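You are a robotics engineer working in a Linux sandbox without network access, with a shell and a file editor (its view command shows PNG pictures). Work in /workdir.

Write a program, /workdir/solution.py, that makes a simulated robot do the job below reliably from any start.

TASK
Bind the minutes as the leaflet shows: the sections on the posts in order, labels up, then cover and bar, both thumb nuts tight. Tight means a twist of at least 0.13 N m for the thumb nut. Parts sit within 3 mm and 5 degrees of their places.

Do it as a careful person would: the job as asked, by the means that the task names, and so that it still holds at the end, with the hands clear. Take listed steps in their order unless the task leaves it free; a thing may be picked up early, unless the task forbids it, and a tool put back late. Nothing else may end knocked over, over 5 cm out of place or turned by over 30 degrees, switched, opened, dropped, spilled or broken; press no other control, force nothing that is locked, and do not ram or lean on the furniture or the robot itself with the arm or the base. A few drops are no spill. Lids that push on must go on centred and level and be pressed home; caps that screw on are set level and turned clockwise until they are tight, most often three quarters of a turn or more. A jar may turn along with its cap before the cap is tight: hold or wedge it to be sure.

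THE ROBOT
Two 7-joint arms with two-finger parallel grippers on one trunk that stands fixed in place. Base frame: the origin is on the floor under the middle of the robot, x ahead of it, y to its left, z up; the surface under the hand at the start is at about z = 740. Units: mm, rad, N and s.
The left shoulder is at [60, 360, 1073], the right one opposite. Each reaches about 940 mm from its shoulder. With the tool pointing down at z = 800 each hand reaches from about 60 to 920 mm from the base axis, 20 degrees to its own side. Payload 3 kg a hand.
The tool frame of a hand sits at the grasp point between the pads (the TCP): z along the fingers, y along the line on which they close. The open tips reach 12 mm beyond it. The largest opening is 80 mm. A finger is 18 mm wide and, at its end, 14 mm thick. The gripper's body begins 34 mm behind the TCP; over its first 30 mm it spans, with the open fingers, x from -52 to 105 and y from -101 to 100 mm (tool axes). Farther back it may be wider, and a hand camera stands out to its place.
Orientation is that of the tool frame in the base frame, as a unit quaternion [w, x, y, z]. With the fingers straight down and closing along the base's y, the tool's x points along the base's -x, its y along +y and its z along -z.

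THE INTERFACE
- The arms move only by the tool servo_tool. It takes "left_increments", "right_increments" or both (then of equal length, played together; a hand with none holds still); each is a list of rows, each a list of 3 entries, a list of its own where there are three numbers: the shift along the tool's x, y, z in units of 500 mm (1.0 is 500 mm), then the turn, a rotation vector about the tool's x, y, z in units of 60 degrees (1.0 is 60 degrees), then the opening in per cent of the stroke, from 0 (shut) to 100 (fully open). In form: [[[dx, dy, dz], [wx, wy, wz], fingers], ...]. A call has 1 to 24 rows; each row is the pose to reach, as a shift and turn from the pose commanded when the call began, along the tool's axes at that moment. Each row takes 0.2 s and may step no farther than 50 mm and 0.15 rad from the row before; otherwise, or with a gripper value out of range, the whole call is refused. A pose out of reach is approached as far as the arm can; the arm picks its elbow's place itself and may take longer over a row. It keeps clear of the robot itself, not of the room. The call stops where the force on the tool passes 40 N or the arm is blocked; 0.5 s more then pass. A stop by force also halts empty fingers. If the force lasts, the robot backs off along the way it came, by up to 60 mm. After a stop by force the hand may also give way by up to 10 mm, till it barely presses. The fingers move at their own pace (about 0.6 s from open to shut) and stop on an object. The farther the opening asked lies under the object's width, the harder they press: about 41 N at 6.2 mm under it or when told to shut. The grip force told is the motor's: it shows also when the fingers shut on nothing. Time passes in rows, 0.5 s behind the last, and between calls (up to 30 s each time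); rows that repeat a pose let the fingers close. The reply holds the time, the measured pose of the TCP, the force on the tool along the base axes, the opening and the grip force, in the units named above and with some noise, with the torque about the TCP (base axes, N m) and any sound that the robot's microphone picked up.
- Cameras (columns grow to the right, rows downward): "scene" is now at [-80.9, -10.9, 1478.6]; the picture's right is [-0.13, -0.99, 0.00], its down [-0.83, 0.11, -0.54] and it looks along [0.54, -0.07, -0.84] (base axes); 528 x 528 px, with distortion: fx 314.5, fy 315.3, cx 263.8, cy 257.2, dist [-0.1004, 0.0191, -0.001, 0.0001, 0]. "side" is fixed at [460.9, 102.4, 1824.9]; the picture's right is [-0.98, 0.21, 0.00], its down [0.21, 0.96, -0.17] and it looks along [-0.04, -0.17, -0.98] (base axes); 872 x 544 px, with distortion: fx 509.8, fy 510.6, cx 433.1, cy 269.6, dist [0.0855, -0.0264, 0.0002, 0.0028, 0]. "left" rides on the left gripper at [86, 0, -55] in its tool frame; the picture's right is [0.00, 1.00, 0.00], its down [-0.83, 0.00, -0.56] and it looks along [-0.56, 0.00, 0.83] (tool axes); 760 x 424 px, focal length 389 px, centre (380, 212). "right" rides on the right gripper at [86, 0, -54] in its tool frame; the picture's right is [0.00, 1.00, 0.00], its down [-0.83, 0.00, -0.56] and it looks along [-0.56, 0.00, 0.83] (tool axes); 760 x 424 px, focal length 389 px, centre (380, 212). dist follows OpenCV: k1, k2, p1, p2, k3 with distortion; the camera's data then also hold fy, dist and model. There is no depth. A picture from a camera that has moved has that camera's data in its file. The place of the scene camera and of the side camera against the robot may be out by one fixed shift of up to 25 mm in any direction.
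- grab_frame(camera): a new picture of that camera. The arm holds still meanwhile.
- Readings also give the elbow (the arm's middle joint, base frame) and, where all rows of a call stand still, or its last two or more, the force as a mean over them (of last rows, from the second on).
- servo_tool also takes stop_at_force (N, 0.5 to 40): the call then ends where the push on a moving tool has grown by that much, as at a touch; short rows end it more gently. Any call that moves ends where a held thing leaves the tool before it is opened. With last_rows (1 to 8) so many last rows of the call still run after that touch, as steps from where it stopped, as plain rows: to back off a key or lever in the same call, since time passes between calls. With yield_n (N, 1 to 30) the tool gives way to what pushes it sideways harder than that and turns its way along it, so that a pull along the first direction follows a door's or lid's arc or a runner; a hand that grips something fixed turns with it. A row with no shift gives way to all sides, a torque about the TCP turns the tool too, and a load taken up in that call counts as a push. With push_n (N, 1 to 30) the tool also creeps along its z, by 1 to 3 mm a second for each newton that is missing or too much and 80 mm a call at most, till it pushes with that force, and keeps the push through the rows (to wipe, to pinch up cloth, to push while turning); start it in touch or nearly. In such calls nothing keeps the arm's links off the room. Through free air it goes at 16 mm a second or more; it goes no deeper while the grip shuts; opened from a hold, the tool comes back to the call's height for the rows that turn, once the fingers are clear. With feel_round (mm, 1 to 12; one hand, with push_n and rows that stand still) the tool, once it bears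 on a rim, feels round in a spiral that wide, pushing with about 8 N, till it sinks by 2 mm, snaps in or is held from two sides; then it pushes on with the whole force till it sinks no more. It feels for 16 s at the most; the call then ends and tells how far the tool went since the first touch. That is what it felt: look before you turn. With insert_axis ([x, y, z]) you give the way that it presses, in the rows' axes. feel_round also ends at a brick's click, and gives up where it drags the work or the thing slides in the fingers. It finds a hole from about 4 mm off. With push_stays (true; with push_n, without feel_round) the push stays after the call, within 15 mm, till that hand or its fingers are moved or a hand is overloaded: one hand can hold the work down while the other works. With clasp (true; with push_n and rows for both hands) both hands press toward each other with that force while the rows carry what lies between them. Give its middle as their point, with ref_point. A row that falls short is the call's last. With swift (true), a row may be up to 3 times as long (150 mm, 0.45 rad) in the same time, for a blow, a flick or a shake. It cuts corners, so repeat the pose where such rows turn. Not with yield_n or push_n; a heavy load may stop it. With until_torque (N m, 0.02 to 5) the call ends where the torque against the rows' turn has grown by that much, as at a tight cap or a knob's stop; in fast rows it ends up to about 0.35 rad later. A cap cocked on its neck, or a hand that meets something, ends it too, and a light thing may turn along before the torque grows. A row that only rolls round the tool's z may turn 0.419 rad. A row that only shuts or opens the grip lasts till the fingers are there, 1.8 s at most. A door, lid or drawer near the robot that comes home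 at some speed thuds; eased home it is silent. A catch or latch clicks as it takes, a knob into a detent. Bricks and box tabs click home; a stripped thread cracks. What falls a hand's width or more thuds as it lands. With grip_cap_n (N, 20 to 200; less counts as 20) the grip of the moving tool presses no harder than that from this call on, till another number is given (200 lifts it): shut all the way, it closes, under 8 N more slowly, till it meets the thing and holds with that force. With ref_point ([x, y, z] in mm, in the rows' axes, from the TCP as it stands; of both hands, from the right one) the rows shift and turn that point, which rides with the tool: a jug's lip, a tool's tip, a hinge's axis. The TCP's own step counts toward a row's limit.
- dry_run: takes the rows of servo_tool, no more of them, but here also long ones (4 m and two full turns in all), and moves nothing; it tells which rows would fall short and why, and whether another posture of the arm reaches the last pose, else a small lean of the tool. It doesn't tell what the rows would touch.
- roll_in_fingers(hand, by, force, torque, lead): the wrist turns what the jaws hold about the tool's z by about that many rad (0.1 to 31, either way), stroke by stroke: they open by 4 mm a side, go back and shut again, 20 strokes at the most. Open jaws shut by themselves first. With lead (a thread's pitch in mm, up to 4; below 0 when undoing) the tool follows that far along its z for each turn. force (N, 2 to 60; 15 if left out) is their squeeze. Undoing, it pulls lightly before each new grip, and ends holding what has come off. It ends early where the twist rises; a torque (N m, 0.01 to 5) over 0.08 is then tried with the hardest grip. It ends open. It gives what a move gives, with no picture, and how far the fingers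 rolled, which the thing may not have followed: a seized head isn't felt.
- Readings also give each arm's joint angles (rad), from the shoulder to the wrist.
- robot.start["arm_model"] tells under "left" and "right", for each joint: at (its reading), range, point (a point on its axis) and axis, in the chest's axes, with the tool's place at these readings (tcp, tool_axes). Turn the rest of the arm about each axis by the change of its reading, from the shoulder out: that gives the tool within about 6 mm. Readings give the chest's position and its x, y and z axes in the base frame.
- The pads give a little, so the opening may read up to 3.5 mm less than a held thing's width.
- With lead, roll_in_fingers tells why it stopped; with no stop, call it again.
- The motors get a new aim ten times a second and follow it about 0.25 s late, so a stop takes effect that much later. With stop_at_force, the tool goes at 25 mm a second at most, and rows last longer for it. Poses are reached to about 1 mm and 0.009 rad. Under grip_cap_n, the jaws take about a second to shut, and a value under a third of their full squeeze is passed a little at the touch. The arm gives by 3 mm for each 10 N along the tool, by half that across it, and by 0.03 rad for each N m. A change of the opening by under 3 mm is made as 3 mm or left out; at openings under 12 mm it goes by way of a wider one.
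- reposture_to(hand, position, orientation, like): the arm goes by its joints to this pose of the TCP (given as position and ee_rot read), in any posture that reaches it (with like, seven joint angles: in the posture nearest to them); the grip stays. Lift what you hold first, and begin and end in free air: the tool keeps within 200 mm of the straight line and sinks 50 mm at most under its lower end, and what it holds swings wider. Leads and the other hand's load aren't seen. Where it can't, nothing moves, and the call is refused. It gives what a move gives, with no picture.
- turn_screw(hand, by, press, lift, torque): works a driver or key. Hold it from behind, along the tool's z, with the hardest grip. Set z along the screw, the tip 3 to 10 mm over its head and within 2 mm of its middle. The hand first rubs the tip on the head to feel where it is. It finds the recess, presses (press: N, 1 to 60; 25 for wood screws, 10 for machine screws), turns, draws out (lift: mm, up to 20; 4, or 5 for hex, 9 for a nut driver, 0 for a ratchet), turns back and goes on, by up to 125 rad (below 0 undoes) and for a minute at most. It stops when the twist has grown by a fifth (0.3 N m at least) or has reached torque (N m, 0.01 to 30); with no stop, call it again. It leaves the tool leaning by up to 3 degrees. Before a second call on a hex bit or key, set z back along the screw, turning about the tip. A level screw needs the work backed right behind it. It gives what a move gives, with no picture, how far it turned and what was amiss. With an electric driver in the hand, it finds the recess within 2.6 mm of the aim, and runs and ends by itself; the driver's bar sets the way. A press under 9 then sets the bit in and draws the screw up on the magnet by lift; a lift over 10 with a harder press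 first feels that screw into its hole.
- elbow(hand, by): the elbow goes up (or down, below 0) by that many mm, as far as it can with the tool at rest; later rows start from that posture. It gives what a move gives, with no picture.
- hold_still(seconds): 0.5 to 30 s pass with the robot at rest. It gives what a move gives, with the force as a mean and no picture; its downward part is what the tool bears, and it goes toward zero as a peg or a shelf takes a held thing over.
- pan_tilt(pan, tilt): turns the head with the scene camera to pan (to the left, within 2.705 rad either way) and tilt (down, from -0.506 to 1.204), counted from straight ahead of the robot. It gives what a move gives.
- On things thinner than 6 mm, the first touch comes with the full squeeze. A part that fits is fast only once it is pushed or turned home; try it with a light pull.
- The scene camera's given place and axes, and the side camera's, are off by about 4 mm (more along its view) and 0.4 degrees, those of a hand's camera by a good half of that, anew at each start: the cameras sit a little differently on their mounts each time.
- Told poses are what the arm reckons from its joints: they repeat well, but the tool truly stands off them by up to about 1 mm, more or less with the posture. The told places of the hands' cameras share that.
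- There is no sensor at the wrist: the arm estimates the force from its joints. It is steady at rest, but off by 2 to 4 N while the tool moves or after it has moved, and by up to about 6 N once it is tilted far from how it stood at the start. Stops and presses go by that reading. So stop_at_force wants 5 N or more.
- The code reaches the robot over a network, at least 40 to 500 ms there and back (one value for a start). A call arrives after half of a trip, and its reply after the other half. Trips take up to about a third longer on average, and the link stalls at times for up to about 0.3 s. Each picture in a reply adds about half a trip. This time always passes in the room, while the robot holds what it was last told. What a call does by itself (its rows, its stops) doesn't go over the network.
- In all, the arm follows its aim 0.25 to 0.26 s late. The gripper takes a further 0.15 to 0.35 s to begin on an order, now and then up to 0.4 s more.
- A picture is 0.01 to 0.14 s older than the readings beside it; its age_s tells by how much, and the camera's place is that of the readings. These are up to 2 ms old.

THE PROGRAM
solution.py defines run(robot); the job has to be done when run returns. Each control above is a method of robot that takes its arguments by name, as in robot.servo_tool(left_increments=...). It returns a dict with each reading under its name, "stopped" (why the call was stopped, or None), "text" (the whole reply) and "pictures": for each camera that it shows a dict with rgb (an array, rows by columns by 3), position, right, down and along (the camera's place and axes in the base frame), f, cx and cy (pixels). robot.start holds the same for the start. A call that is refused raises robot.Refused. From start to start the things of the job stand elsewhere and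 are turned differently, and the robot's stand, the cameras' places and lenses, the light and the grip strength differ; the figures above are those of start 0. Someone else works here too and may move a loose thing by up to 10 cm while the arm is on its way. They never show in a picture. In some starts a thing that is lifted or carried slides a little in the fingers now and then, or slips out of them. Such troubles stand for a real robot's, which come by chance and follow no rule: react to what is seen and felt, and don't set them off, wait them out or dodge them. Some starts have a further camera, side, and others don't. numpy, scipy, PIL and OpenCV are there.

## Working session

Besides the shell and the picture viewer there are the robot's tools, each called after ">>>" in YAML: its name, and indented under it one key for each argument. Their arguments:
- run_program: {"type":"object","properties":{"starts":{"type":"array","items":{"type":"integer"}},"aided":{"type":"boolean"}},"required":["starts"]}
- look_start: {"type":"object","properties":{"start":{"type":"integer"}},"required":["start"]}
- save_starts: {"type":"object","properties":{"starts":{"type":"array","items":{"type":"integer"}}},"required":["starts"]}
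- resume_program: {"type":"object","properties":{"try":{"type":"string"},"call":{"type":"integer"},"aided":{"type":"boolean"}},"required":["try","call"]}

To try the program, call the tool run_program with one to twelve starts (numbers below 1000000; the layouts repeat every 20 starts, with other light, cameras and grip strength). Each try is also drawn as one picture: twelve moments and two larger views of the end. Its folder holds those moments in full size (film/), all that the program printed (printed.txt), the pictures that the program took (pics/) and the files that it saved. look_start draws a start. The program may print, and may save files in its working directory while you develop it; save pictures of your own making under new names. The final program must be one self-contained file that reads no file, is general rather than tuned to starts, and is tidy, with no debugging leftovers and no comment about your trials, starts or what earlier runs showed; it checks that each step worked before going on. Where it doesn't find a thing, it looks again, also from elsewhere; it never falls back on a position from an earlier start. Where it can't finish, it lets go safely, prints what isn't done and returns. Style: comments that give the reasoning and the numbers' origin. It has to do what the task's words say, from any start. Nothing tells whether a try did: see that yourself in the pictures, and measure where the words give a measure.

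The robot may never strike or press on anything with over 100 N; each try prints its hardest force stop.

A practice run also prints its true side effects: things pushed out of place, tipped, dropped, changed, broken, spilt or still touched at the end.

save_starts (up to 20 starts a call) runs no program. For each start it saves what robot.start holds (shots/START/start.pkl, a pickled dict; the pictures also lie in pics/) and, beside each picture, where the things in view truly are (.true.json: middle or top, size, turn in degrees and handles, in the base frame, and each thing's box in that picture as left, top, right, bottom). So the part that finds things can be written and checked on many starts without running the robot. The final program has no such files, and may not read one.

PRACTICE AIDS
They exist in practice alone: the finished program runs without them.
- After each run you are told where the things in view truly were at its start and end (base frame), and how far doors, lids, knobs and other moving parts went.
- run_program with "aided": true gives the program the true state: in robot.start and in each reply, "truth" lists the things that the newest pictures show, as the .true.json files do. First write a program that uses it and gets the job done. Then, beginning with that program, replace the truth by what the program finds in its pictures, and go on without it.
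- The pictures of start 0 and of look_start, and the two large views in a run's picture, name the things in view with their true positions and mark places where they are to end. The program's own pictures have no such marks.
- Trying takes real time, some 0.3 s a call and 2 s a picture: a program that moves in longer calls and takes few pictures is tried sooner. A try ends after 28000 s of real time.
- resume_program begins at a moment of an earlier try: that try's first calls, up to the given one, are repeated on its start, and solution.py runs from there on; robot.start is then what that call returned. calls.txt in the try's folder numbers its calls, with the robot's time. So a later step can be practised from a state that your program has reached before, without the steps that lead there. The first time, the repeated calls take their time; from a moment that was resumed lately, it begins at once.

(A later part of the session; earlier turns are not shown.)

View /workdir/tmp/m.png

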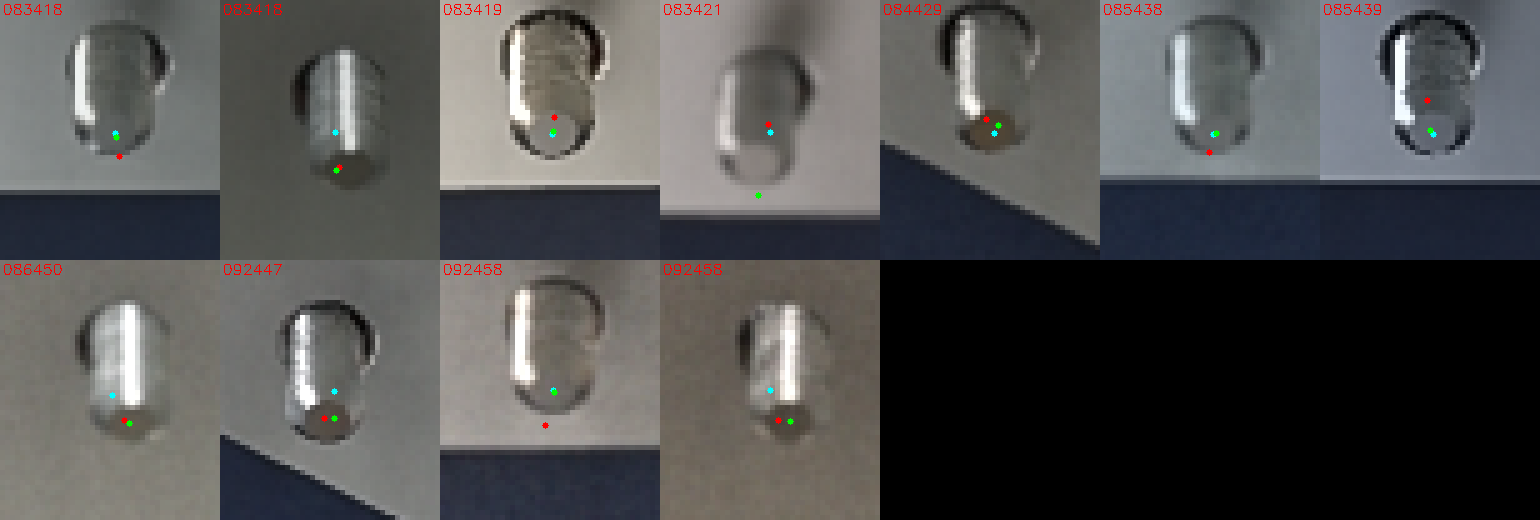

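```bash
cd /workdir; ls; ls src tools; wc -l src/*; cat mk.sh
```

```text
__pycache__
mk.sh
pics
runs
shots
solution.py
src
src_bak_a
start0
tmp
tools
src:
a_core.py
b_see.py
c_find.py
d_job.py
e_fallen.py
f_sheets.py
g_nuts.py
z_run.py

tools:
al.py
crop.py
dev.py
e1.py
e2.py
e3.py
e4.py
e5.py
edit.py
eh.py
lg.py
lib0.py
mar.py
mont.py
pk.py
summ.py
t1.py
t10.py
t11.py
t12.py
t13.py
t14.py
t15.py
t16.py
t17.py
t18.py
t19.py
t2.py
t20.py
t21.py
t22.py
t23.py
t24.py
t25.py
t3.py
t30.py
t31.py
t32.py
t33.py
t34.py
t35.py
t36.py
t4.py
t5.py
t6.py
t7.py
t8.py
t9.py
t_tab.py
x1.py
x10.py
x11.py
x12.py
x13.py
x14.py
x15.py
x16.py
x17.py
x18.py
x19.py
x2.py
x3.py
x4.py
x5.py
x6.py
x7.py
x8.py
x9.py
  314 src/a_core.py
   54 src/b_see.py
  383 src/c_find.py
  301 src/d_job.py
  279 src/e_fallen.py
  158 src/f_sheets.py
  358 src/g_nuts.py
   15 src/z_run.py
 1862 total
#!/bin/sh
# usage: mk.sh [experiment]; without one, the final program
cd /workdir
if [ -n "$1" ]; then cat src/[a-y]_*.py tools/dev.py tools/$1.py > solution.py; else cat src/[a-z]_*.py | grep -v '# DBG$' > solution.py; fi
python -m py_compile solution.py
```

```bash
cd /workdir; cat src/a_core.py src/b_see.py
```

```text
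"""Binds the minutes: six sections in the leaflet's order, the cover, the bar and two thumb nuts.

The holes are only 0.6 mm wider than the posts, so every fit is guided by the left hand's camera,
which is first calibrated on the posts' tips. The right hand takes each sheet from the rack by its
top edge, hooks it on the tips at a slant and lets it down. The left hand lays the bar and screws
on the nuts. Each step is checked, and what slips out of a hand is sought and taken anew.

Lengths are in mm and angles in degrees, unless a comment says otherwise. Scores run from 0 to 1;
their limits lie between what the sought thing gives in a picture and what its background gives.
"""
from contextlib import suppress
from itertools import combinations, product

import cv2
import numpy as np
from scipy import ndimage
from scipy.optimize import least_squares, linear_sum_assignment, minimize
from scipy.spatial.transform import Rotation

X, Y, Z = np.eye(3)
DOWN = np.diag([-1.0, 1.0, -1.0])   # fingers down, closing along y, camera toward the robot

# Sizes of the kit in mm, as measured from pictures. Heights count from the board's top.
BOARD_T = 9.0
BOARD_Z = 740.0 + BOARD_T           # on the table; refined from the post tips
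PLATE = (216.0, 152.0)              # back and cover: along the spine, across it
PLATE_T, SECTION_T = 3.0, 5.0
SECTION = SECTION_LENGTH, SECTION_HEIGHT = 210.0, 150.0
HOLE_TO_EDGE = 138.0                # from the line of the holes to the far edge, in all sheets
POST_TO_SPINE, POST_GAP, POST_H = 14.0, 80.0, 50.0
POST_R, POST_TOP_R, POST_CHAMFER = 2.5, 1.6, 1.4
HOLE_R = 2.8
BAR, BAR_T, BAR_TOP = (180.0, 20.0), 4.0, 16.0
NUT_R, NUT_H, NUT_HOLE_R = 12.0, 14.0, 2.5
KNURL_H, COLLAR_R = 10.0, 7.0       # a nut is a knurled disc on a collar; it screws on collar first
TAB_WIDTH, TAB_HEIGHT = 35.0, 11.0
SLOT_PITCH, RACK_FACE = 39.0, 8.0   # from a slot's middle to the outer faces of its two plates
RACK_PLATE = (120.0, 40.0)
BY_RACK = 45.0                      # a sheet whose foot is this near to the first slot can lean on the rack
LEAFLET_NORMAL = np.array([-0.82, 0.0, 0.57])   # it leans back by 35 degrees
SECTIONS = 6
HIGH = 1120.0                       # a hand at this height clears the leaflet, the tallest thing here
GLARE = 245                         # a grey level from which the camera clips, and colours pale
PAIR = np.array([[-POST_GAP / 2, 0, 0], [POST_GAP / 2, 0, 0]])   # two posts or holes, from their middle


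class Trouble(Exception):
    """A step failed in a way that the program cannot mend."""


class Dropped(Exception):
    """What a hand held has slipped out of it."""


# ---------------------------------------------------------------- geometry

def rot(axis, degrees):
    return Rotation.from_rotvec(np.radians(degrees) * np.asarray(axis, float)).as_matrix()


def unit(v):
    return np.asarray(v, float) / np.linalg.norm(v)


def yaw_of(axes):
    return float(np.degrees(np.arctan2(axes[1, 0], axes[0, 0])))


def angle_between(R0, R1):
    return float(np.linalg.norm(Rotation.from_matrix(R0.T @ R1).as_rotvec()))


class Frame:
    """A level frame: an origin and a turn about the vertical, in degrees."""

    def __init__(self, origin, yaw=0.0):
        self.origin, self.yaw = np.array(origin, float), float(yaw)
        self.R = rot(Z, yaw)

    def at(self, x, y=0.0, z=0.0):
        return self.origin + self.R @ np.array([x, y, z], float)

    def points(self, local):
        return self.origin + np.asarray(local, float) @ self.R.T

    def local(self, p):
        return (np.asarray(p, float) - self.origin) @ self.R


def between(a, b):
    """The frame halfway between two points, with its x toward the second."""
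    return Frame((a + b) / 2, np.degrees(np.arctan2(b[1] - a[1], b[0] - a[0])))


# ---------------------------------------------------------------- pictures

def tint(rgb):
    """Log of red and of blue over green: a colour apart from its brightness."""
    rgb = np.log(np.asarray(rgb, np.float32) + 4.0)
    return rgb[..., ::2] - rgb[..., 1:2]


class View:
    """One picture with its camera. `mount` corrects the told place (3 mm, 3 rad, camera axes)."""

    def __init__(self, picture, mount=np.zeros(6)):
        self.picture = picture
        self.rgb = np.asarray(picture["rgb"], np.float32)
        self.smooth = cv2.GaussianBlur(self.rgb, (0, 0), 0.6)
        self.red, self.blue = np.moveaxis(tint(self.smooth), -1, 0)
        self.light = self.smooth.mean(-1)
        self.glare = self.smooth[..., 1] > GLARE
        self.f = np.array([picture["f"], picture.get("fy", picture["f"])], float)
        self.c = np.array([picture["cx"], picture["cy"]], float) - 0.5   # pixel centres
        self.told_axes = np.array([picture[k] for k in ("right", "down", "along")], float).T
        self.told_position = np.array(picture["position"], float)
        self.set_mount(mount)

    def set_mount(self, mount):
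        self.position = self.told_position + self.told_axes @ mount[:3]
        self.axes = self.told_axes @ Rotation.from_rotvec(mount[3:]).as_matrix()

    def project(self, points):
        q = (np.asarray(points, float) - self.position) @ self.axes
        return q[..., :2] / np.maximum(q[..., 2:], 1e-3) * self.f + self.c

    def pixels_for(self, mm, point):
        """How many whole pixels cover this length at the point's distance."""
        return int(np.ceil(mm * self.f[0] / ((point - self.position) @ self.axes[:, 2])))

    def pixels(self):
        """Each pixel's column and row."""
        return np.dstack(np.indices(self.light.shape)[::-1])

    def ray(self, pixels):
        q = (np.asarray(pixels, float) - self.c) / self.f
        return np.concatenate([q, np.ones(q.shape[:-1] + (1,))], -1) @ self.axes.T

    def on_plane(self, pixels, point, normal=Z):
        d = self.ray(pixels)
        return self.position + d * ((point - self.position) @ normal / (d @ normal))[..., None]

    def sample(self, points, image=None):
        """Values at 3D points (an array of rows by columns); NaN outside the picture."""
        uv = self.project(points).astype(np.float32)
        image = self.rgb if image is None else np.asarray(image, np.float32)
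        return cv2.remap(image, uv[..., 0], uv[..., 1], cv2.INTER_LINEAR, borderValue=(np.nan,) * 4)


# ---------------------------------------------------------------- arms

CAMERA_AT = np.array([86.0, 0.0, -55.0])                    # in the tool frame, from the robot's data
CAMERA_AXES = rot(Y, -34.2) @ rot(Z, 90)                    # right, down, along in the tool frame


def camera_pose(eye, target, right):
    """The tool pose that puts the hand camera at `eye`, looking at `target`."""
    along = unit(np.asarray(target, float) - eye)
    right = unit(right - along * (right @ along))
    R = np.array([right, np.cross(along, right), along]).T @ CAMERA_AXES.T
    return eye - R @ CAMERA_AT, R


class Arm:
    """One arm. Rows count from the commanded pose, so that pose is tracked beside the measured one."""

    def __init__(self, robot, side):
        self.robot, self.side = robot, side
        self.mount, self.holding, self.pushed = np.zeros(6), False, False
        self.first_joints = robot.start[side + "_joint angles"]
        self.read(robot.start)
        self.sync()
        self.asked = self.opening

    def read(self, reply):
        w, x, y, z = reply[self.side + "_ee_rot"]
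        self.R_now = Rotation.from_quat([x, y, z, w]).as_matrix()
        self.p_now = np.array(reply[self.side + "_position"], float)
        self.force = np.array(reply[self.side + "_force"], float)
        self.opening = float(reply[self.side + "_opening"])
        self.reply = reply
        return reply

    def sync(self):
        self.p, self.R = self.p_now.copy(), self.R_now.copy()

    def rows(self, poses, openings):
        """In the robot's units: 500 mm, 60 degrees and per cent of the 80 mm stroke."""
        return [[(self.R.T @ (p - self.p) / 500).tolist(),
                 (Rotation.from_matrix(self.R.T @ R).as_rotvec() / (np.pi / 3)).tolist(),
                 float(np.clip(opening / 0.8, 0, 100))] for (p, R), opening in zip(poses, openings)]

    def play(self, poses, openings=None, **options):
        """Runs poses as rows; returns why it stopped, or None."""
        openings = [self.asked] * len(poses) if openings is None else list(openings)
        # A push leaves the commanded pose in doubt by some mm, till the hand has moved clear.
        clears = self.pushed and any(np.linalg.norm(p - self.p) > 1 for p, _ in poses)
        self.pushed = "push_n" in options or (self.pushed and not clears)
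        for i in range(0, len(poses), 24):
            part = poses[i:i + 24]
            rows = self.rows(part, openings[i:i + 24])
            self.read(self.robot.servo_tool(**{self.side + "_increments": rows}, **options))
            self.p, self.R = np.array(part[-1][0], float), part[-1][1]
            self.asked = float(openings[i:i + 24][-1])
            if self.holding and (self.opening < 1.0 or "left the tool" in (self.reply["stopped"] or "")):
                self.holding = False
                self.sync()
                raise Dropped
            # The arm gives by 3 mm for 10 N; what is beyond that, it could not reach.
            short = (np.linalg.norm(self.p_now - self.p) > 3 + 0.3 * np.linalg.norm(self.force)
                     or angle_between(self.R_now, self.R) > 0.08)
            if self.reply["stopped"] or short:
                self.sync()
                return self.reply["stopped"] or "fell short"
        if clears or "push_n" in options:
            self.sync()
        return None

    def steps(self, way, step, turn):
        poses, (p0, R0) = [], (self.p, self.R)
        for p, R in way:
            w = Rotation.from_matrix(R0.T @ R).as_rotvec()
            only_rolls = np.linalg.norm(np.r_[p - p0, w[:2]]) < 1e-6      # only such rows may turn farther
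            most = turn if only_rolls else min(turn, 0.13)
            n = max(1, int(np.ceil(max(np.linalg.norm(p - p0) / step, np.linalg.norm(w) / most))))
            poses += [(p0 + (p - p0) * k / n, R0 @ Rotation.from_rotvec(w * k / n).as_matrix())
                      for k in range(1, n + 1)]
            p0, R0 = p, R
        return poses

    def follow(self, way, step=40.0, turn=0.13, settle=0, **options):
        """Straight lines through (position, orientation) pairs, in rows under the robot's limits
        of 50 mm and 0.15 rad. `settle` repeats the last row, as the arm follows 0.25 s late."""
        poses = self.steps(way, step, turn)
        return self.play(poses + poses[-1:] * settle, **options)

    def go(self, p, R=None, **options):
        return self.follow([(np.array(p, float), self.R if R is None else R)], **options)

    def travel(self, p, R, height, exact=True, **options):
        """Up to `height` if it is lower, over, and down to the pose; corners that are out of reach
        are cut. If `exact`, it has to get there."""
        top = max(height, p[2])
        way = [(np.r_[self.p[:2], top], self.R)] if self.p[2] < top - 1 else []
        way += [(np.r_[p[:2], top], R), (np.array(p, float), R)]
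        stopped = self.follow(way, **options)
        for rest in (way[-2:], way[-1:]):
            stopped = stopped and self.follow(rest, step=20.0, settle=2)
        if stopped and self.unwind(p, R):
            stopped = self.follow(way[-2:], settle=2)
        if stopped and exact:
            raise Trouble(f"the {self.side} hand did not get to {np.round(p)}: {stopped}")

    def unwind(self, p, R):
        """If a joint has run to its end far short of a pose, the arm rises by its joints into a
        posture like its first. That needs free air. Returns whether it did."""
        stuck = "at its end" in self.reply["text"] and np.linalg.norm(self.p_now - p) > 50
        if not stuck or self.p_now[2] < BOARD_Z + 140:
            return False
        x, y, z, w = Rotation.from_matrix(R).as_quat()
        with suppress(self.robot.Refused):
            self.read(self.robot.reposture_to(hand=self.side, position=[*self.p_now[:2], HIGH],
                                              orientation=[w, x, y, z], like=self.first_joints))
            self.sync()
            return True
        return False

    def reaches(self, p, R):
        """Whether the hand can come down to this pose from 50 mm over it."""
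        rows = self.rows([(p + 50 * Z, R), (p, R)], [self.asked] * 2)
        return "short" not in self.robot.dry_run(**{self.side + "_increments": rows})["text"]

    def raise_elbow(self):
        self.read(self.robot.elbow(hand=self.side, by=200))
        self.sync()
        if self.holding and self.opening < 1.0:
            self.holding = False
            raise Dropped

    def tilt_to(self, p, R):
        """Tilts the hand in two halves, with the elbow kept high. Under a low elbow the wrist
        can bend the other way, and then the forearm hangs low enough to meet the standing sheets."""
        poses = self.steps([(p, R)], 40.0, 0.13)
        for half in (poses[:len(poses) // 2], poses[len(poses) // 2:]):
            self.raise_elbow()
            self.play(half)
        self.raise_elbow()

    def lift(self, by, **options):
        return self.go(self.p + by * Z, **options)

    def lift_to(self, z, **options):
        return self.go(np.r_[self.p[:2], z], **options)

    def fingers(self, opening, rows=2, **options):
        return self.play([(self.p, self.R)] * rows, [opening] * rows, **options)

    def grip(self, width, slack=2.0):
        """Shuts the fingers. They hold the thing if they stop near its width; the pads give a little."""
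        self.fingers(0.0, rows=4)
        self.holding = max(width - 4.0, 1.0) < self.opening < width + slack
        return self.holding

    def release(self, opening):
        self.holding = False
        self.fingers(opening, rows=3)

    def open_slowly(self):
        self.holding = False
        self.play([(self.p, self.R)] * 8, np.linspace(8, 80, 8))

    def look(self):
        reply = self.robot.grab_frame(camera=self.side)
        return View(reply["pictures"][self.side], self.mount)


# ---------------------------------------------------------------- outlines

def circle(centre, radius, axes=np.eye(3), count=48):
    a = np.linspace(0, 2 * np.pi, count, endpoint=False)
    return centre + radius * (np.outer(np.cos(a), axes[:, 0]) + np.outer(np.sin(a), axes[:, 1]))


def outline(view, points, count=72):
    """Evenly spaced pixels round the silhouette of a convex body, and their outward normals."""
    hull = cv2.convexHull(view.project(points).astype(np.float32))[:, 0].astype(float)
    hull = np.vstack([hull, hull[:1]])
    run = np.r_[0, np.cumsum(np.linalg.norm(np.diff(hull, axis=0), axis=1))]
    s = np.linspace(0, run[-1], count, endpoint=False)
    pixels = np.column_stack([np.interp(s, run, hull[:, k]) for k in (0, 1)])
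    along = np.roll(pixels, -1, 0) - np.roll(pixels, 1, 0)
    normals = along[:, ::-1] * [1, -1] / np.linalg.norm(along, axis=1)[:, None]
    return pixels, normals * np.sign(np.sum(normals * (pixels - pixels.mean(0))))


def colours_at(image, pixels):
    flat = np.asarray(pixels, float).reshape(-1, 2)[:, ::-1].T
    found = [ndimage.map_coordinates(image[..., k], flat, order=1, mode="nearest") for k in range(3)]
    return np.stack(found, -1).reshape(np.shape(pixels)[:-1] + (3,))


def outline_score(image, pixels, normals, shifts):
    """How well an outline fits at each shift, from 0 to 1: a step across it, calm just outside."""
    at = pixels + np.asarray(shifts, float)[..., None, :]
    inner, outer, near, far = (colours_at(image, at + t * normals) for t in (-1.0, 1.0, 3.0, 8.0))
    step, *unrest = (np.linalg.norm(outer - other, axis=-1) for other in (inner, near, far))
    return np.mean(step / (step + 0.8 * sum(unrest) + 8.0), -1)     # 8 grey levels for the grain


def fit_outline(image, pixels, normals, reach):
    """The shift in pixels, at most `reach`, that lays an outline on the picture's edges, and its score."""
    grid = np.stack(np.mgrid[-reach:reach + 1, -reach:reach + 1], -1).reshape(-1, 2).astype(float)
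    scores = outline_score(image, pixels, normals, grid)
    shift, score = grid[np.argmax(scores)], float(scores.max())
    # To a fraction of a pixel: along each normal, the edge is where the colour has gone half the
    # way from the outside's. Blur makes things look a little larger or smaller, so the size is free.
    t, fit = np.arange(3.0, -1.6, -0.25), np.r_[shift, 0.0]
    for _ in range(3):
        across = colours_at(image, pixels[:, None] + fit[:2] + (t + fit[2])[:, None] * normals[:, None])
        change = np.linalg.norm(across - across[:, :3].mean(1, keepdims=True), axis=-1)
        change = np.maximum.accumulate(change, axis=1) + 1e-6 * np.arange(len(t))
        edge = np.array([np.interp(c[-1] / 2, c, t) for c in change])
        trust = change[:, -1] / (change[:, -1] + 12.0)

        def miss(s):
            return np.r_[trust * (normals @ s[:2] + s[2] - edge), 0.5 * (fit[2] + s[2])]
        fit = fit + least_squares(miss, np.zeros(3), loss="soft_l1", f_scale=0.3).x
    return fit[:2], score
```

```bash
cd /workdir; cat src/c_find.py
```

```text
# ---------------------------------------------------------------- finding the parts

def patches(view, mask, z):
    """The mask's patches laid on the level plane z, each as (frame, length, width, filled share)."""
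    mask = cv2.morphologyEx(mask.astype(np.uint8), cv2.MORPH_OPEN, np.ones((3, 3), np.uint8))
    for contour in cv2.findContours(mask, cv2.RETR_EXTERNAL, cv2.CHAIN_APPROX_NONE)[0]:
        if len(contour) < 20 or view.ray(contour[:, 0])[:, 2].max() > -0.2:
            continue
        points = view.on_plane(contour[:, 0], z * Z)[:, :2].astype(np.float32)
        middle, (a, b), yaw = cv2.minAreaRect(points)
        yaw = (yaw + (0 if a >= b else 90) + 90) % 180 - 90
        yield Frame([*middle, z], yaw), max(a, b), min(a, b), cv2.contourArea(points) / max(a * b, 1)


# The direction of each colour in the plane of tint(), in degrees; they lie 26 or more apart.
HUES = {"red": -15, "orange": -58, "yellow": -84, "green": -128, "blue": 151, "purple": 48, "navy": 100}


def hue_gaps(red, blue):
    """Degrees between a tint and each of HUES, along the last axis."""
    hue = np.degrees(np.arctan2(blue, red))[..., None]
    return np.abs((hue - np.array(list(HUES.values())) + 180) % 360 - 180)


def coloured(red, blue, colour, level):
    """Where tints are of one of HUES, and stronger than `level`."""
    nearest = np.argmin(hue_gaps(red, blue), -1)
    return (nearest == list(HUES).index(colour)) & (np.hypot(red, blue) > level)


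def sheet_masks(view, colour):
    """Masks of a sheet's colour, at several levels since light and cameras differ. Navy is too
    weak a colour for a steady hue; the blue section has far less red in it."""
    if colour == "navy":
        return ((view.blue > level) & (view.red > -0.5) for level in (0.12, 0.05, 0.2, -0.02))
    return (coloured(view.red, view.blue, colour, level) for level in (0.5, 0.35, 0.65, 0.25))


def find_spine(view, colour, z):
    """The middle of the left long edge of a sheet that lies level, as a frame. A section is 6 mm
    shorter than the cover, and its tab makes it 9 mm wider."""
    for mask in sheet_masks(view, colour):
        for frame, length, width, filled in patches(view, mask, z):
            if abs(length - PLATE[0]) < 14 and abs(width - PLATE[1]) < 14 and filled > 0.8:
                return Frame(frame.at(0, width / 2), frame.yaw)
    return None


def lies_flat(view, top, colour):
    """Whether a sheet lies on the posts with its label up. `top` is the frame between the posts
    where its upper face should be; a sheet that hangs 4 mm higher seems to end short of the spine."""
    def colours(xs, ys):
        return view.sample(top.points([[[x, y, 0] for x in xs] for y in ys]), cv2.blur(view.smooth, (7, 1)))
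    face = colours(range(-100, 101, 5), range(-132, -19, 4))
    own = np.nanmedian(tint(face), (0, 1))
    label = np.mean(face.min(-1) > 1.5 * np.nanmedian(face.min(-1)))        # a fifth of the face
    # Glare changes the colour along the spine, so each place there is compared with its neighbour.
    inner, outer = colours((-80, -70, -60, -20, 0, 20, 60, 70, 80), (3.0, 9.5)) + 4.0
    at_spine = np.mean(np.abs(np.log(outer / inner)).max(1) < 0.15)
    print("flat", own, round(label, 2), round(at_spine, 2))  # DBG
    return hue_gaps(*own)[list(HUES).index(colour)] < 35 and label > 0.06 and at_spine > 0.7


def metal_masks(view):
    """Masks of what is grey like the bar: lighter than the board and less yellow than the rests."""
    grey = (np.abs(view.red) < 0.25) & (view.blue > -0.25) & (view.blue < 0.12)
    levels = np.median(view.light) * np.array([1.3, 1.15, 1.5, 1.0, 1.8, 2.3])
    return ((grey & (view.light > level)).astype(np.uint8) for level in levels)


def shows_strip(view, mask, frame):
    """Whether the mask covers a bar at this frame and ends at a long side; a label may touch the other."""
    grid = frame.points([[[x, y, 0] for x in range(-76, 77, 4)] for y in (-7, 7, -14, 14)])
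    shares = np.mean(view.sample(grid, mask) > 0.5, 1)
    return shares[:2].mean() > 0.8 and shares[2:].min() < 0.4


def find_bars(view, z):
    """What may be the bar, laid on the level plane z: two small holes in a grey strip, a post gap apart."""
    for mask in metal_masks(view):
        contours, tree = cv2.findContours(mask, cv2.RETR_CCOMP, cv2.CHAIN_APPROX_NONE)
        inner = [c[:, 0] for k, c in enumerate(contours) if tree[0, k, 3] >= 0 and 8 < len(c) < 40]
        holes = [view.on_plane(c.mean(0), z * Z) for c in inner]
        for a, b in combinations(sorted(holes, key=lambda hole: hole[0]), 2):
            if abs(np.linalg.norm(b - a) - POST_GAP) < 6:
                frame = between(a, b)
                if shows_strip(view, mask, frame):
                    yield frame


def find_hole(view, centre, reach_mm, radius=HOLE_R, axes=np.eye(3)):
    """The pixel of a round hole's middle, sought round the guess `centre`, and the fit's score."""
    pixels, normals = outline(view, circle(centre, radius, axes), 36)
    shift, score = fit_outline(view.smooth, pixels, normals, view.pixels_for(reach_mm, centre))
    return view.project(centre) + shift, score


def find_tip(view, top, reach_mm, stripes=None):
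    """The same for the top of a post, by the silhouette of its bright, threaded end. Edges behind
    it that run in the direction `stripes`, such as a label's, are taken out of the picture first."""
    body = np.vstack([circle(top, POST_TOP_R), circle(top - POST_CHAMFER * Z, POST_R),
                      circle(top - 8 * Z, POST_R)])
    pixels, normals = outline(view, body)
    aim, image = view.project(top), view.smooth
    keep = normals @ unit(view.project(top - Z) - aim) < 0.35
    if stripes is not None:
        step, size = view.project(top + stripes) - aim, image.shape[1::-1]
        beside = [cv2.warpAffine(image, np.column_stack([np.eye(2), mm * step]), size)
                  for mm in (-13, -7, 7, 13)]
        image = image - np.median(beside + [image], 0)
    shift, score = fit_outline(image, pixels[keep], normals[keep], view.pixels_for(reach_mm, top))
    return aim + shift, score


def fit_nut(view, top, reach_mm):
    """The middle of a nut's top face near the guess `top`, and the fit's score. It is 0 unless
    there is a yellowish disc with a dark hole."""
    for reach in (reach_mm, 1.5):
        pixels, normals = outline(view, np.vstack([circle(top, NUT_R), circle(top - NUT_H * Z, NUT_R)]))
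        aim = view.project(top)
        keep = normals @ (view.project(top - Z) - aim) <= 0.02
        hole = outline(view, circle(top, NUT_HOLE_R), 24)
        shift, score = fit_outline(view.smooth, np.vstack([pixels[keep], hole[0]]),
                                   np.vstack([normals[keep], hole[1]]), view.pixels_for(reach, top))
        top = view.on_plane(aim + shift, top)
    face = view.sample(circle(top, 0.6 * NUT_R)[None], view.smooth)[0]
    middle = view.sample(circle(top, 0.7)[None], view.smooth)[0]
    brass = (tint(face)[:, 1] < -0.3) | (face[:, 1] > GLARE)
    is_nut = brass.mean() > 0.9 and middle.mean() < 0.8 * face.mean()
    return top, score * is_nut


def brass_spots(view, z):
    """The middles of brass-coloured patches of about a nut's size, laid on the level plane z."""
    brass = np.where(view.glare, view.blue < -0.2, (view.blue < -0.55) & (view.red > 0.0) & (view.red < 0.5))
    return [frame.origin for frame, length, width, _ in patches(view, brass, z)
            if 11 < width < 36 and 20 < length < 56]


def find_nuts(view, z):
    """The tops of the nuts that lie flat, laid on the level plane z."""
    return [top for top, score in (fit_nut(view, spot, 10.0) for spot in brass_spots(view, z)) if score > 0.2]


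def brass_near(view, point):
    """The mask of the brass thing at a point, with its greenish flanks and its nearly white glare."""
    mask = (view.red > -0.2) & (view.blue < np.where(view.glare, -0.1, -0.5))
    labels, _ = ndimage.label(ndimage.binary_opening(ndimage.binary_fill_holes(mask), iterations=2))
    near = np.linalg.norm(view.pixels() - view.project(point), axis=-1) < view.pixels_for(15, point)
    return labels == 1 + np.argmax(np.bincount(labels[near], minlength=2)[1:])


def fit_tumbled_nut(views, guess, grounds):
    """Tries each way that a nut can lie against its silhouettes, from straight above and from aslant.
    Returns the overlap, the ground's height, the middle of the knurled disc and the way to the collar."""
    def drawn(view, middle, collar):
        mask = np.zeros(view.light.shape, np.uint8)
        axes = Rotation.align_vectors([collar], [Z])[0].as_matrix()
        for radius, end in ((NUT_R, -KNURL_H / 2), (COLLAR_R, NUT_H - KNURL_H / 2)):
            rims = np.vstack([circle(middle + h * collar, radius, axes) for h in (KNURL_H / 2, end)])
            eighths = np.round(8 * view.project(rims)).astype(np.int32)
            cv2.fillConvexPoly(mask, cv2.convexHull(eighths), 1, shift=3)
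        return mask > 0

    def centre(mask):
        moments = cv2.moments(mask.astype(np.uint8))
        return np.array([moments["m10"], moments["m01"]]) / max(moments["m00"], 1)
    above, masks, fits = views[0], [brass_near(view, guess) for view in views], []
    ways = [(-Z, NUT_H - KNURL_H / 2), (Z, KNURL_H / 2)]                # upright, upside down
    ways += [(rot(Z, yaw) @ X, NUT_R) for yaw in range(0, 360, 8)]      # on its side
    for ground, (collar, height) in product(grounds, ways):
        middle = above.on_plane(centre(masks[0]), (ground + height) * Z)
        middle = above.on_plane(2 * centre(masks[0]) - centre(drawn(above, middle, collar)), middle)
        pairs = [(mask, drawn(view, middle, collar)) for view, mask in zip(views, masks)]
        overlap = np.mean([np.sum(a & b) / max(np.sum(a | b), 1) for a, b in pairs])
        fits.append((overlap, ground, middle, collar))
    print("ways", [(round(f[0], 3), round(f[1]), f[3].round(1).tolist()) for f in sorted(fits, key=lambda fit: -fit[0])[:2]], round(max(f[0] for f in fits if f[3][2] == 1), 3))  # DBG
    return max(fits, key=lambda fit: fit[0])


def triangulate(views, pixels):
    """The point nearest to the rays through one pixel of each view."""
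    across = [np.eye(3) - np.outer(d, d) for d in (unit(v.ray(at)) for v, at in zip(views, pixels))]
    return np.linalg.solve(sum(across), sum(a @ v.position for a, v in zip(across, views)))


def sheet_mask(view, colour, foot):
    """Where a picture shows a sheet's colour, and its part that is clear of the leaflet behind `foot`."""
    clear = foot.local(view.on_plane(view.pixels(), foot.origin))[..., 0] < 30
    mask = next(sheet_masks(view, colour)) & clear
    if colour != "navy" and mask.any():             # the wooden rack is a pale orange, the board a pale green
        level = max(0.6 * np.percentile(np.hypot(view.red, view.blue)[mask], 90), 0.3)
        mask = coloured(view.red, view.blue, colour, level) & clear
    return cv2.morphologyEx(mask.astype(np.uint8), cv2.MORPH_OPEN, np.ones((3, 3), np.uint8)), clear


def sheet_rim(view, colour, foot):
    """Pixels round the largest patch of a sheet's colour, but not where the leaflet cuts it off."""
    mask, clear = sheet_mask(view, colour, foot)
    contours = cv2.findContours(mask, cv2.RETR_EXTERNAL, cv2.CHAIN_APPROX_NONE)[0]
    rim = max(contours, key=cv2.contourArea, default=np.zeros((0, 1, 2), int))[::4, 0]
    return rim[ndimage.binary_erosion(clear, iterations=3)[rim[:, 1], rim[:, 0]]]


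class Silhouettes:
    """A loose sheet's masks in several views, as rays. The rack's plates and the sheets that stand
    at the ys `others` hide part of it."""

    def __init__(self, views, masks, rack, others):
        eyes, rays, seen = [], [], []
        for view, (mask, clear) in zip(views, masks):
            pixels = view.pixels()[::5, ::5][clear[::5, ::5]]
            # The open fingers fill the picture from row 300 down, 130 to 290 px from its middle.
            pixels = pixels[(pixels[:, 1] < 300) | (np.abs(np.abs(pixels[:, 0] - view.c[0]) - 210) > 80)]
            eyes += [view.position] * len(pixels)
            rays.append(view.ray(pixels))
            seen.append(mask[pixels[:, 1], pixels[:, 0]] > 0)
        self.rack, self.eyes, self.rays, self.seen = rack, np.array(eyes), np.vstack(rays), np.concatenate(seen)
        self.plates = [side - k * SLOT_PITCH for k in range(SECTIONS + 1) for side in (-RACK_FACE, RACK_FACE)]
        walls = [(y, RACK_PLATE) for y in self.plates]
        walls += [(y + side * SECTION_T / 2, SECTION) for y in others for side in (-1, 1)]
        self.free = np.min([self.depth(rack.at(0, y, size[1] / 2), rack.R @ rot(X, 90), size)
                            for y, size in walls], 0)

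    def depth(self, middle, axes, size):
        """How far along each ray it meets a rectangle; endless if it misses."""
        start, way = (self.eyes - middle) @ axes, self.rays @ axes
        t = -start[:, 2] / np.where(way[:, 2] == 0, 1e-9, way[:, 2])
        x, y = (np.abs(start[:, k] + t * way[:, k]) for k in (0, 1))
        return np.where((t > 0) & (x < size[0] / 2) & (y < size[1] / 2), t, np.inf)

    def overlap(self, middle, axes):
        drawn = self.depth(middle, axes, SECTION) < self.free
        return np.sum(drawn & self.seen) / max(np.sum(drawn | self.seen), 300)

    def fit_standing(self):
        """The middle and the axes of the best sheet that stands in a slot, between two or on a plate."""
        def pose(x, y, z, lean, yaw):
            """Counted from the top edge, since that is what shows best."""
            axes = self.rack.R @ rot(Z, yaw) @ rot(X, 90 - np.clip(lean, -36, 36))
            return self.rack.at(x, y, z) - SECTION_HEIGHT / 2 * axes[:, 1], axes

        def miss(q):
            middle, axes = pose(*q)
            _, y, z = self.rack.local(middle - SECTION_HEIGHT / 2 * axes[:, 1])
            return -self.overlap(middle, axes) * (y < BY_RACK and -3 < z < RACK_PLATE[1] + 5)
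        feet = [(y, 0) for y in SLOT_PITCH / 2 * np.arange(-2 * SECTIONS - 1, 2)]
        feet += [(y, RACK_PLATE[1]) for y in self.plates]
        starts = [np.r_[[0, y, z] + SECTION_HEIGHT * rot(X, -lean) @ Z, lean, 0]
                  for (y, z), lean in product(feet, range(-35, 36, 5))]
        simplex = np.vstack([np.zeros(5), np.diag([25, 6, 6, 5, 3])])
        fits = [minimize(miss, q, method="Nelder-Mead", options=dict(initial_simplex=q + simplex, xatol=0.5))
                for q in sorted(starts, key=miss)[:4]]
        return pose(*min(fits, key=lambda fit: fit.fun).x)


def fit_sheet(views, rims, size):
    """Lays a rectangle in space on a sheet's rims in several views. Returns its middle, its axes
    (z up), and the share of the rims that fits. Rim inside it counts less: that may be hidden."""
    corners = np.array([[-1, -1, 0], [1, -1, 0], [1, 1, 0], [-1, 1, 0]]) * [*size, 0] / 2

    def miss(q):
        points, beyond = q[:3] + Rotation.from_euler("xyz", q[3:]).apply(corners), []
        for view, rim in zip(views, rims):
            at = view.project(points)
            normals = np.array([unit(side[::-1] * [1, -1]) for side in np.roll(at, -1, 0) - at])
            normals *= np.sign(np.sum(normals * (at - at.mean(0))))
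            beyond.append((rim @ normals.T - np.sum(at * normals, 1)).max(1) + 0.5)
        beyond = np.concatenate(beyond)
        return np.where(beyond > 0, beyond, beyond / 2)

    def solve(q):
        for loss, scale in (("soft_l1", 3.0), ("cauchy", 1.0)):
            fit = least_squares(miss, q, loss=loss, f_scale=scale, x_scale=[1] * 3 + [0.01] * 3, max_nfev=60)
            q = fit.x
        return fit
    start = triangulate(views, [rim.mean(0) for rim in rims])
    fit = min((solve(np.r_[start, tilt, 0, 0]) for tilt in (0.0, -0.8, 0.8, 1.57)), key=lambda fit: fit.cost)
    axes = Rotation.from_euler("xyz", fit.x[3:]).as_matrix()
    x, z = axes[:, 0] * np.sign(axes[0, 0]), axes[:, 2] * np.sign(axes[2, 2])
    return fit.x[:3], np.column_stack([x, np.cross(z, x), z]), np.mean(np.abs(fit.fun) < 1.5)


def shows_label(view, middle, axes):
    """Whether the white label shows on a sheet's upper face; it lies 20 to 70 mm from the middle."""
    xs, ys = np.meshgrid(np.arange(25.0, 66.0, 4), np.arange(-30.0, 31.0, 4))
    one, other = (view.sample(middle + np.dstack([x, ys, 0 * x]) @ axes.T, view.smooth).min(-1)
                  for x in (xs, -xs))
    return np.median(one) > 1.5 * np.median(other)


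def fit_pair(view, pixels, middle, axes):
    """Two holes or tips from their pixels. Their known gap gives the distance; they may be turned
    about the z of `axes`. Returns their middle and that turn in degrees."""
    def miss(q):
        return (view.project(q[:3] + PAIR @ (axes @ rot(Z, q[3])).T) - pixels).ravel()
    q = least_squares(miss, np.r_[middle, 0.0]).x
    return q[:3], float(q[3])


def read_leaflet(view, foot):
    """The sections' colours in the leaflet's order, or None. `foot` is a frame on the line before
    which the leaflet stands. Each step draws the new sheet in full colour, the older ones pale."""
    pixels = view.pixels()
    behind = foot.local(view.on_plane(pixels, foot.at(0, 0, SECTION_HEIGHT + 15)))[..., 0] > -25
    strength, name = np.hypot(view.red, view.blue), np.argmin(hue_gaps(view.red, view.blue), -1)
    places = []
    for k in range(SECTIONS):
        mask = behind & (name == k) & (strength > 0.3)
        if mask.sum() < 200:
            return None
        mask = ndimage.binary_opening(mask & (strength > 0.7 * np.percentile(strength[mask], 90)))
        labels, count = ndimage.label(mask)
        largest = labels == 1 + np.argmax(np.bincount(labels.ravel(), minlength=2)[1:])
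        if count == 0 or largest.sum() < 150:
            return None
        page = view.on_plane(pixels[largest].mean(0), foot.at(40), foot.R @ LEAFLET_NORMAL)
        places.append(foot.local(page)[1:] * [-1, 1])          # to the right and up, for a reader

    def rows_at(turn):
        """The six steps fill two rows of three; the page may stand askew, so their slope is sought."""
        turned = np.array(places) @ rot(Z, turn)[:2, :2]
        by_height = np.argsort(-turned[:, 1]).reshape(2, 3)
        spread = np.ptp(turned[by_height, 1], axis=1).max()
        return spread, [k for row in by_height for k in row[np.argsort(turned[row, 0])]]
    spread, order = min(rows_at(turn) for turn in range(-25, 26))
    return [list(HUES)[k] for k in order] if spread < 20 else None


def edge_map(view, frame, reach_x, reach_y, navy=False):
    """How well the top edge of an upright sheet fits at each place of a level frame, from 0 to 1.
    A section shows its white pages there, the cover its navy. Returns ys, xs and the map."""
    length, width = (PLATE[0], PLATE_T) if navy else (SECTION_LENGTH, SECTION_T)
    half = int(length / 4)
    xs = 2.0 * np.arange(-half - reach_x // 2, half + reach_x // 2 + 1)
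    ys = 0.5 * np.arange(-2 * reach_y - 20, 2 * reach_y + 21)
    grid = frame.points(np.dstack([*np.meshgrid(xs, ys), np.zeros((len(ys), len(xs)))]))
    level = view.sample(grid, 100 * view.blue if navy else view.smooth.min(-1))
    side = int(width + 3)
    ridge = np.nan_to_num(np.minimum(level - np.roll(level, side, 0), level - np.roll(level, -side, 0)))
    ridge = np.maximum(ridge, 0) / (np.abs(ridge) + 12.0)
    fit = ndimage.uniform_filter(ndimage.uniform_filter1d(ridge, 3, 0), (int(2 * width) - 3, 2 * half + 1))
    return ys[20:-20], xs[half:-half], fit[20:-20, half:-half]


def find_edge(view, guess, reach_x, reach_y, navy=False):
    """The frame at the middle of one sheet's top edge, and the fit's score."""
    best = None
    for turn in (0.0, -1.0, 1.0):
        frame = Frame(guess.origin, guess.yaw + turn)
        ys, xs, fit = edge_map(view, frame, reach_x, reach_y, navy)
        i, j = np.unravel_index(np.argmax(fit), fit.shape)
        if best is None or fit[i, j] > best[1] + 0.02:
            best = Frame(frame.at(xs[j], ys[i]), frame.yaw), float(fit[i, j])
    return best


def find_edges(view, guess):
    """The top edges of all sections in the rack, the nearest to the binder first."""
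    best = 0.0, []
    for turn in np.arange(-12.0, 12.1, 1.0):
        frame = Frame(guess.origin, guess.yaw + turn)
        ys, xs, fit = edge_map(view, frame, 100, 220)
        profile = fit.max(1)
        highest = ndimage.maximum_filter1d(profile, 81)         # within half a slot's pitch
        peaks = np.flatnonzero((profile == highest) & (profile > 0.3))
        peaks = np.sort(peaks[np.argsort(-profile[peaks])[:SECTIONS]])[::-1]
        if profile[peaks].sum() > best[0]:
            edges = [Frame(frame.at(xs[np.argmax(fit[i])], ys[i]), frame.yaw) for i in peaks]
            best = profile[peaks].sum(), edges
    return best[1]


def face_and_tab(view, edge):
    """From the label's side: the tint of a section's face, and the x of its index tab's middle."""
    xs = np.arange(-100.0, 101.0, 2.0)
    face, above = (view.sample(edge.points([[[x, SECTION_T / 2, z] for x in xs] for z in zs]), view.smooth)
                   for zs in ((-6, -9, -12), (5, 6.5, 8)))
    colour = np.nanmedian(tint(face).reshape(-1, 2), 0)
    gap = np.nan_to_num(np.linalg.norm(tint(above) - colour, axis=-1).mean(0), nan=1.0)
    return colour, xs[np.argmin(ndimage.uniform_filter1d(gap, int(TAB_WIDTH / 2), mode="constant", cval=1.0))]
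```

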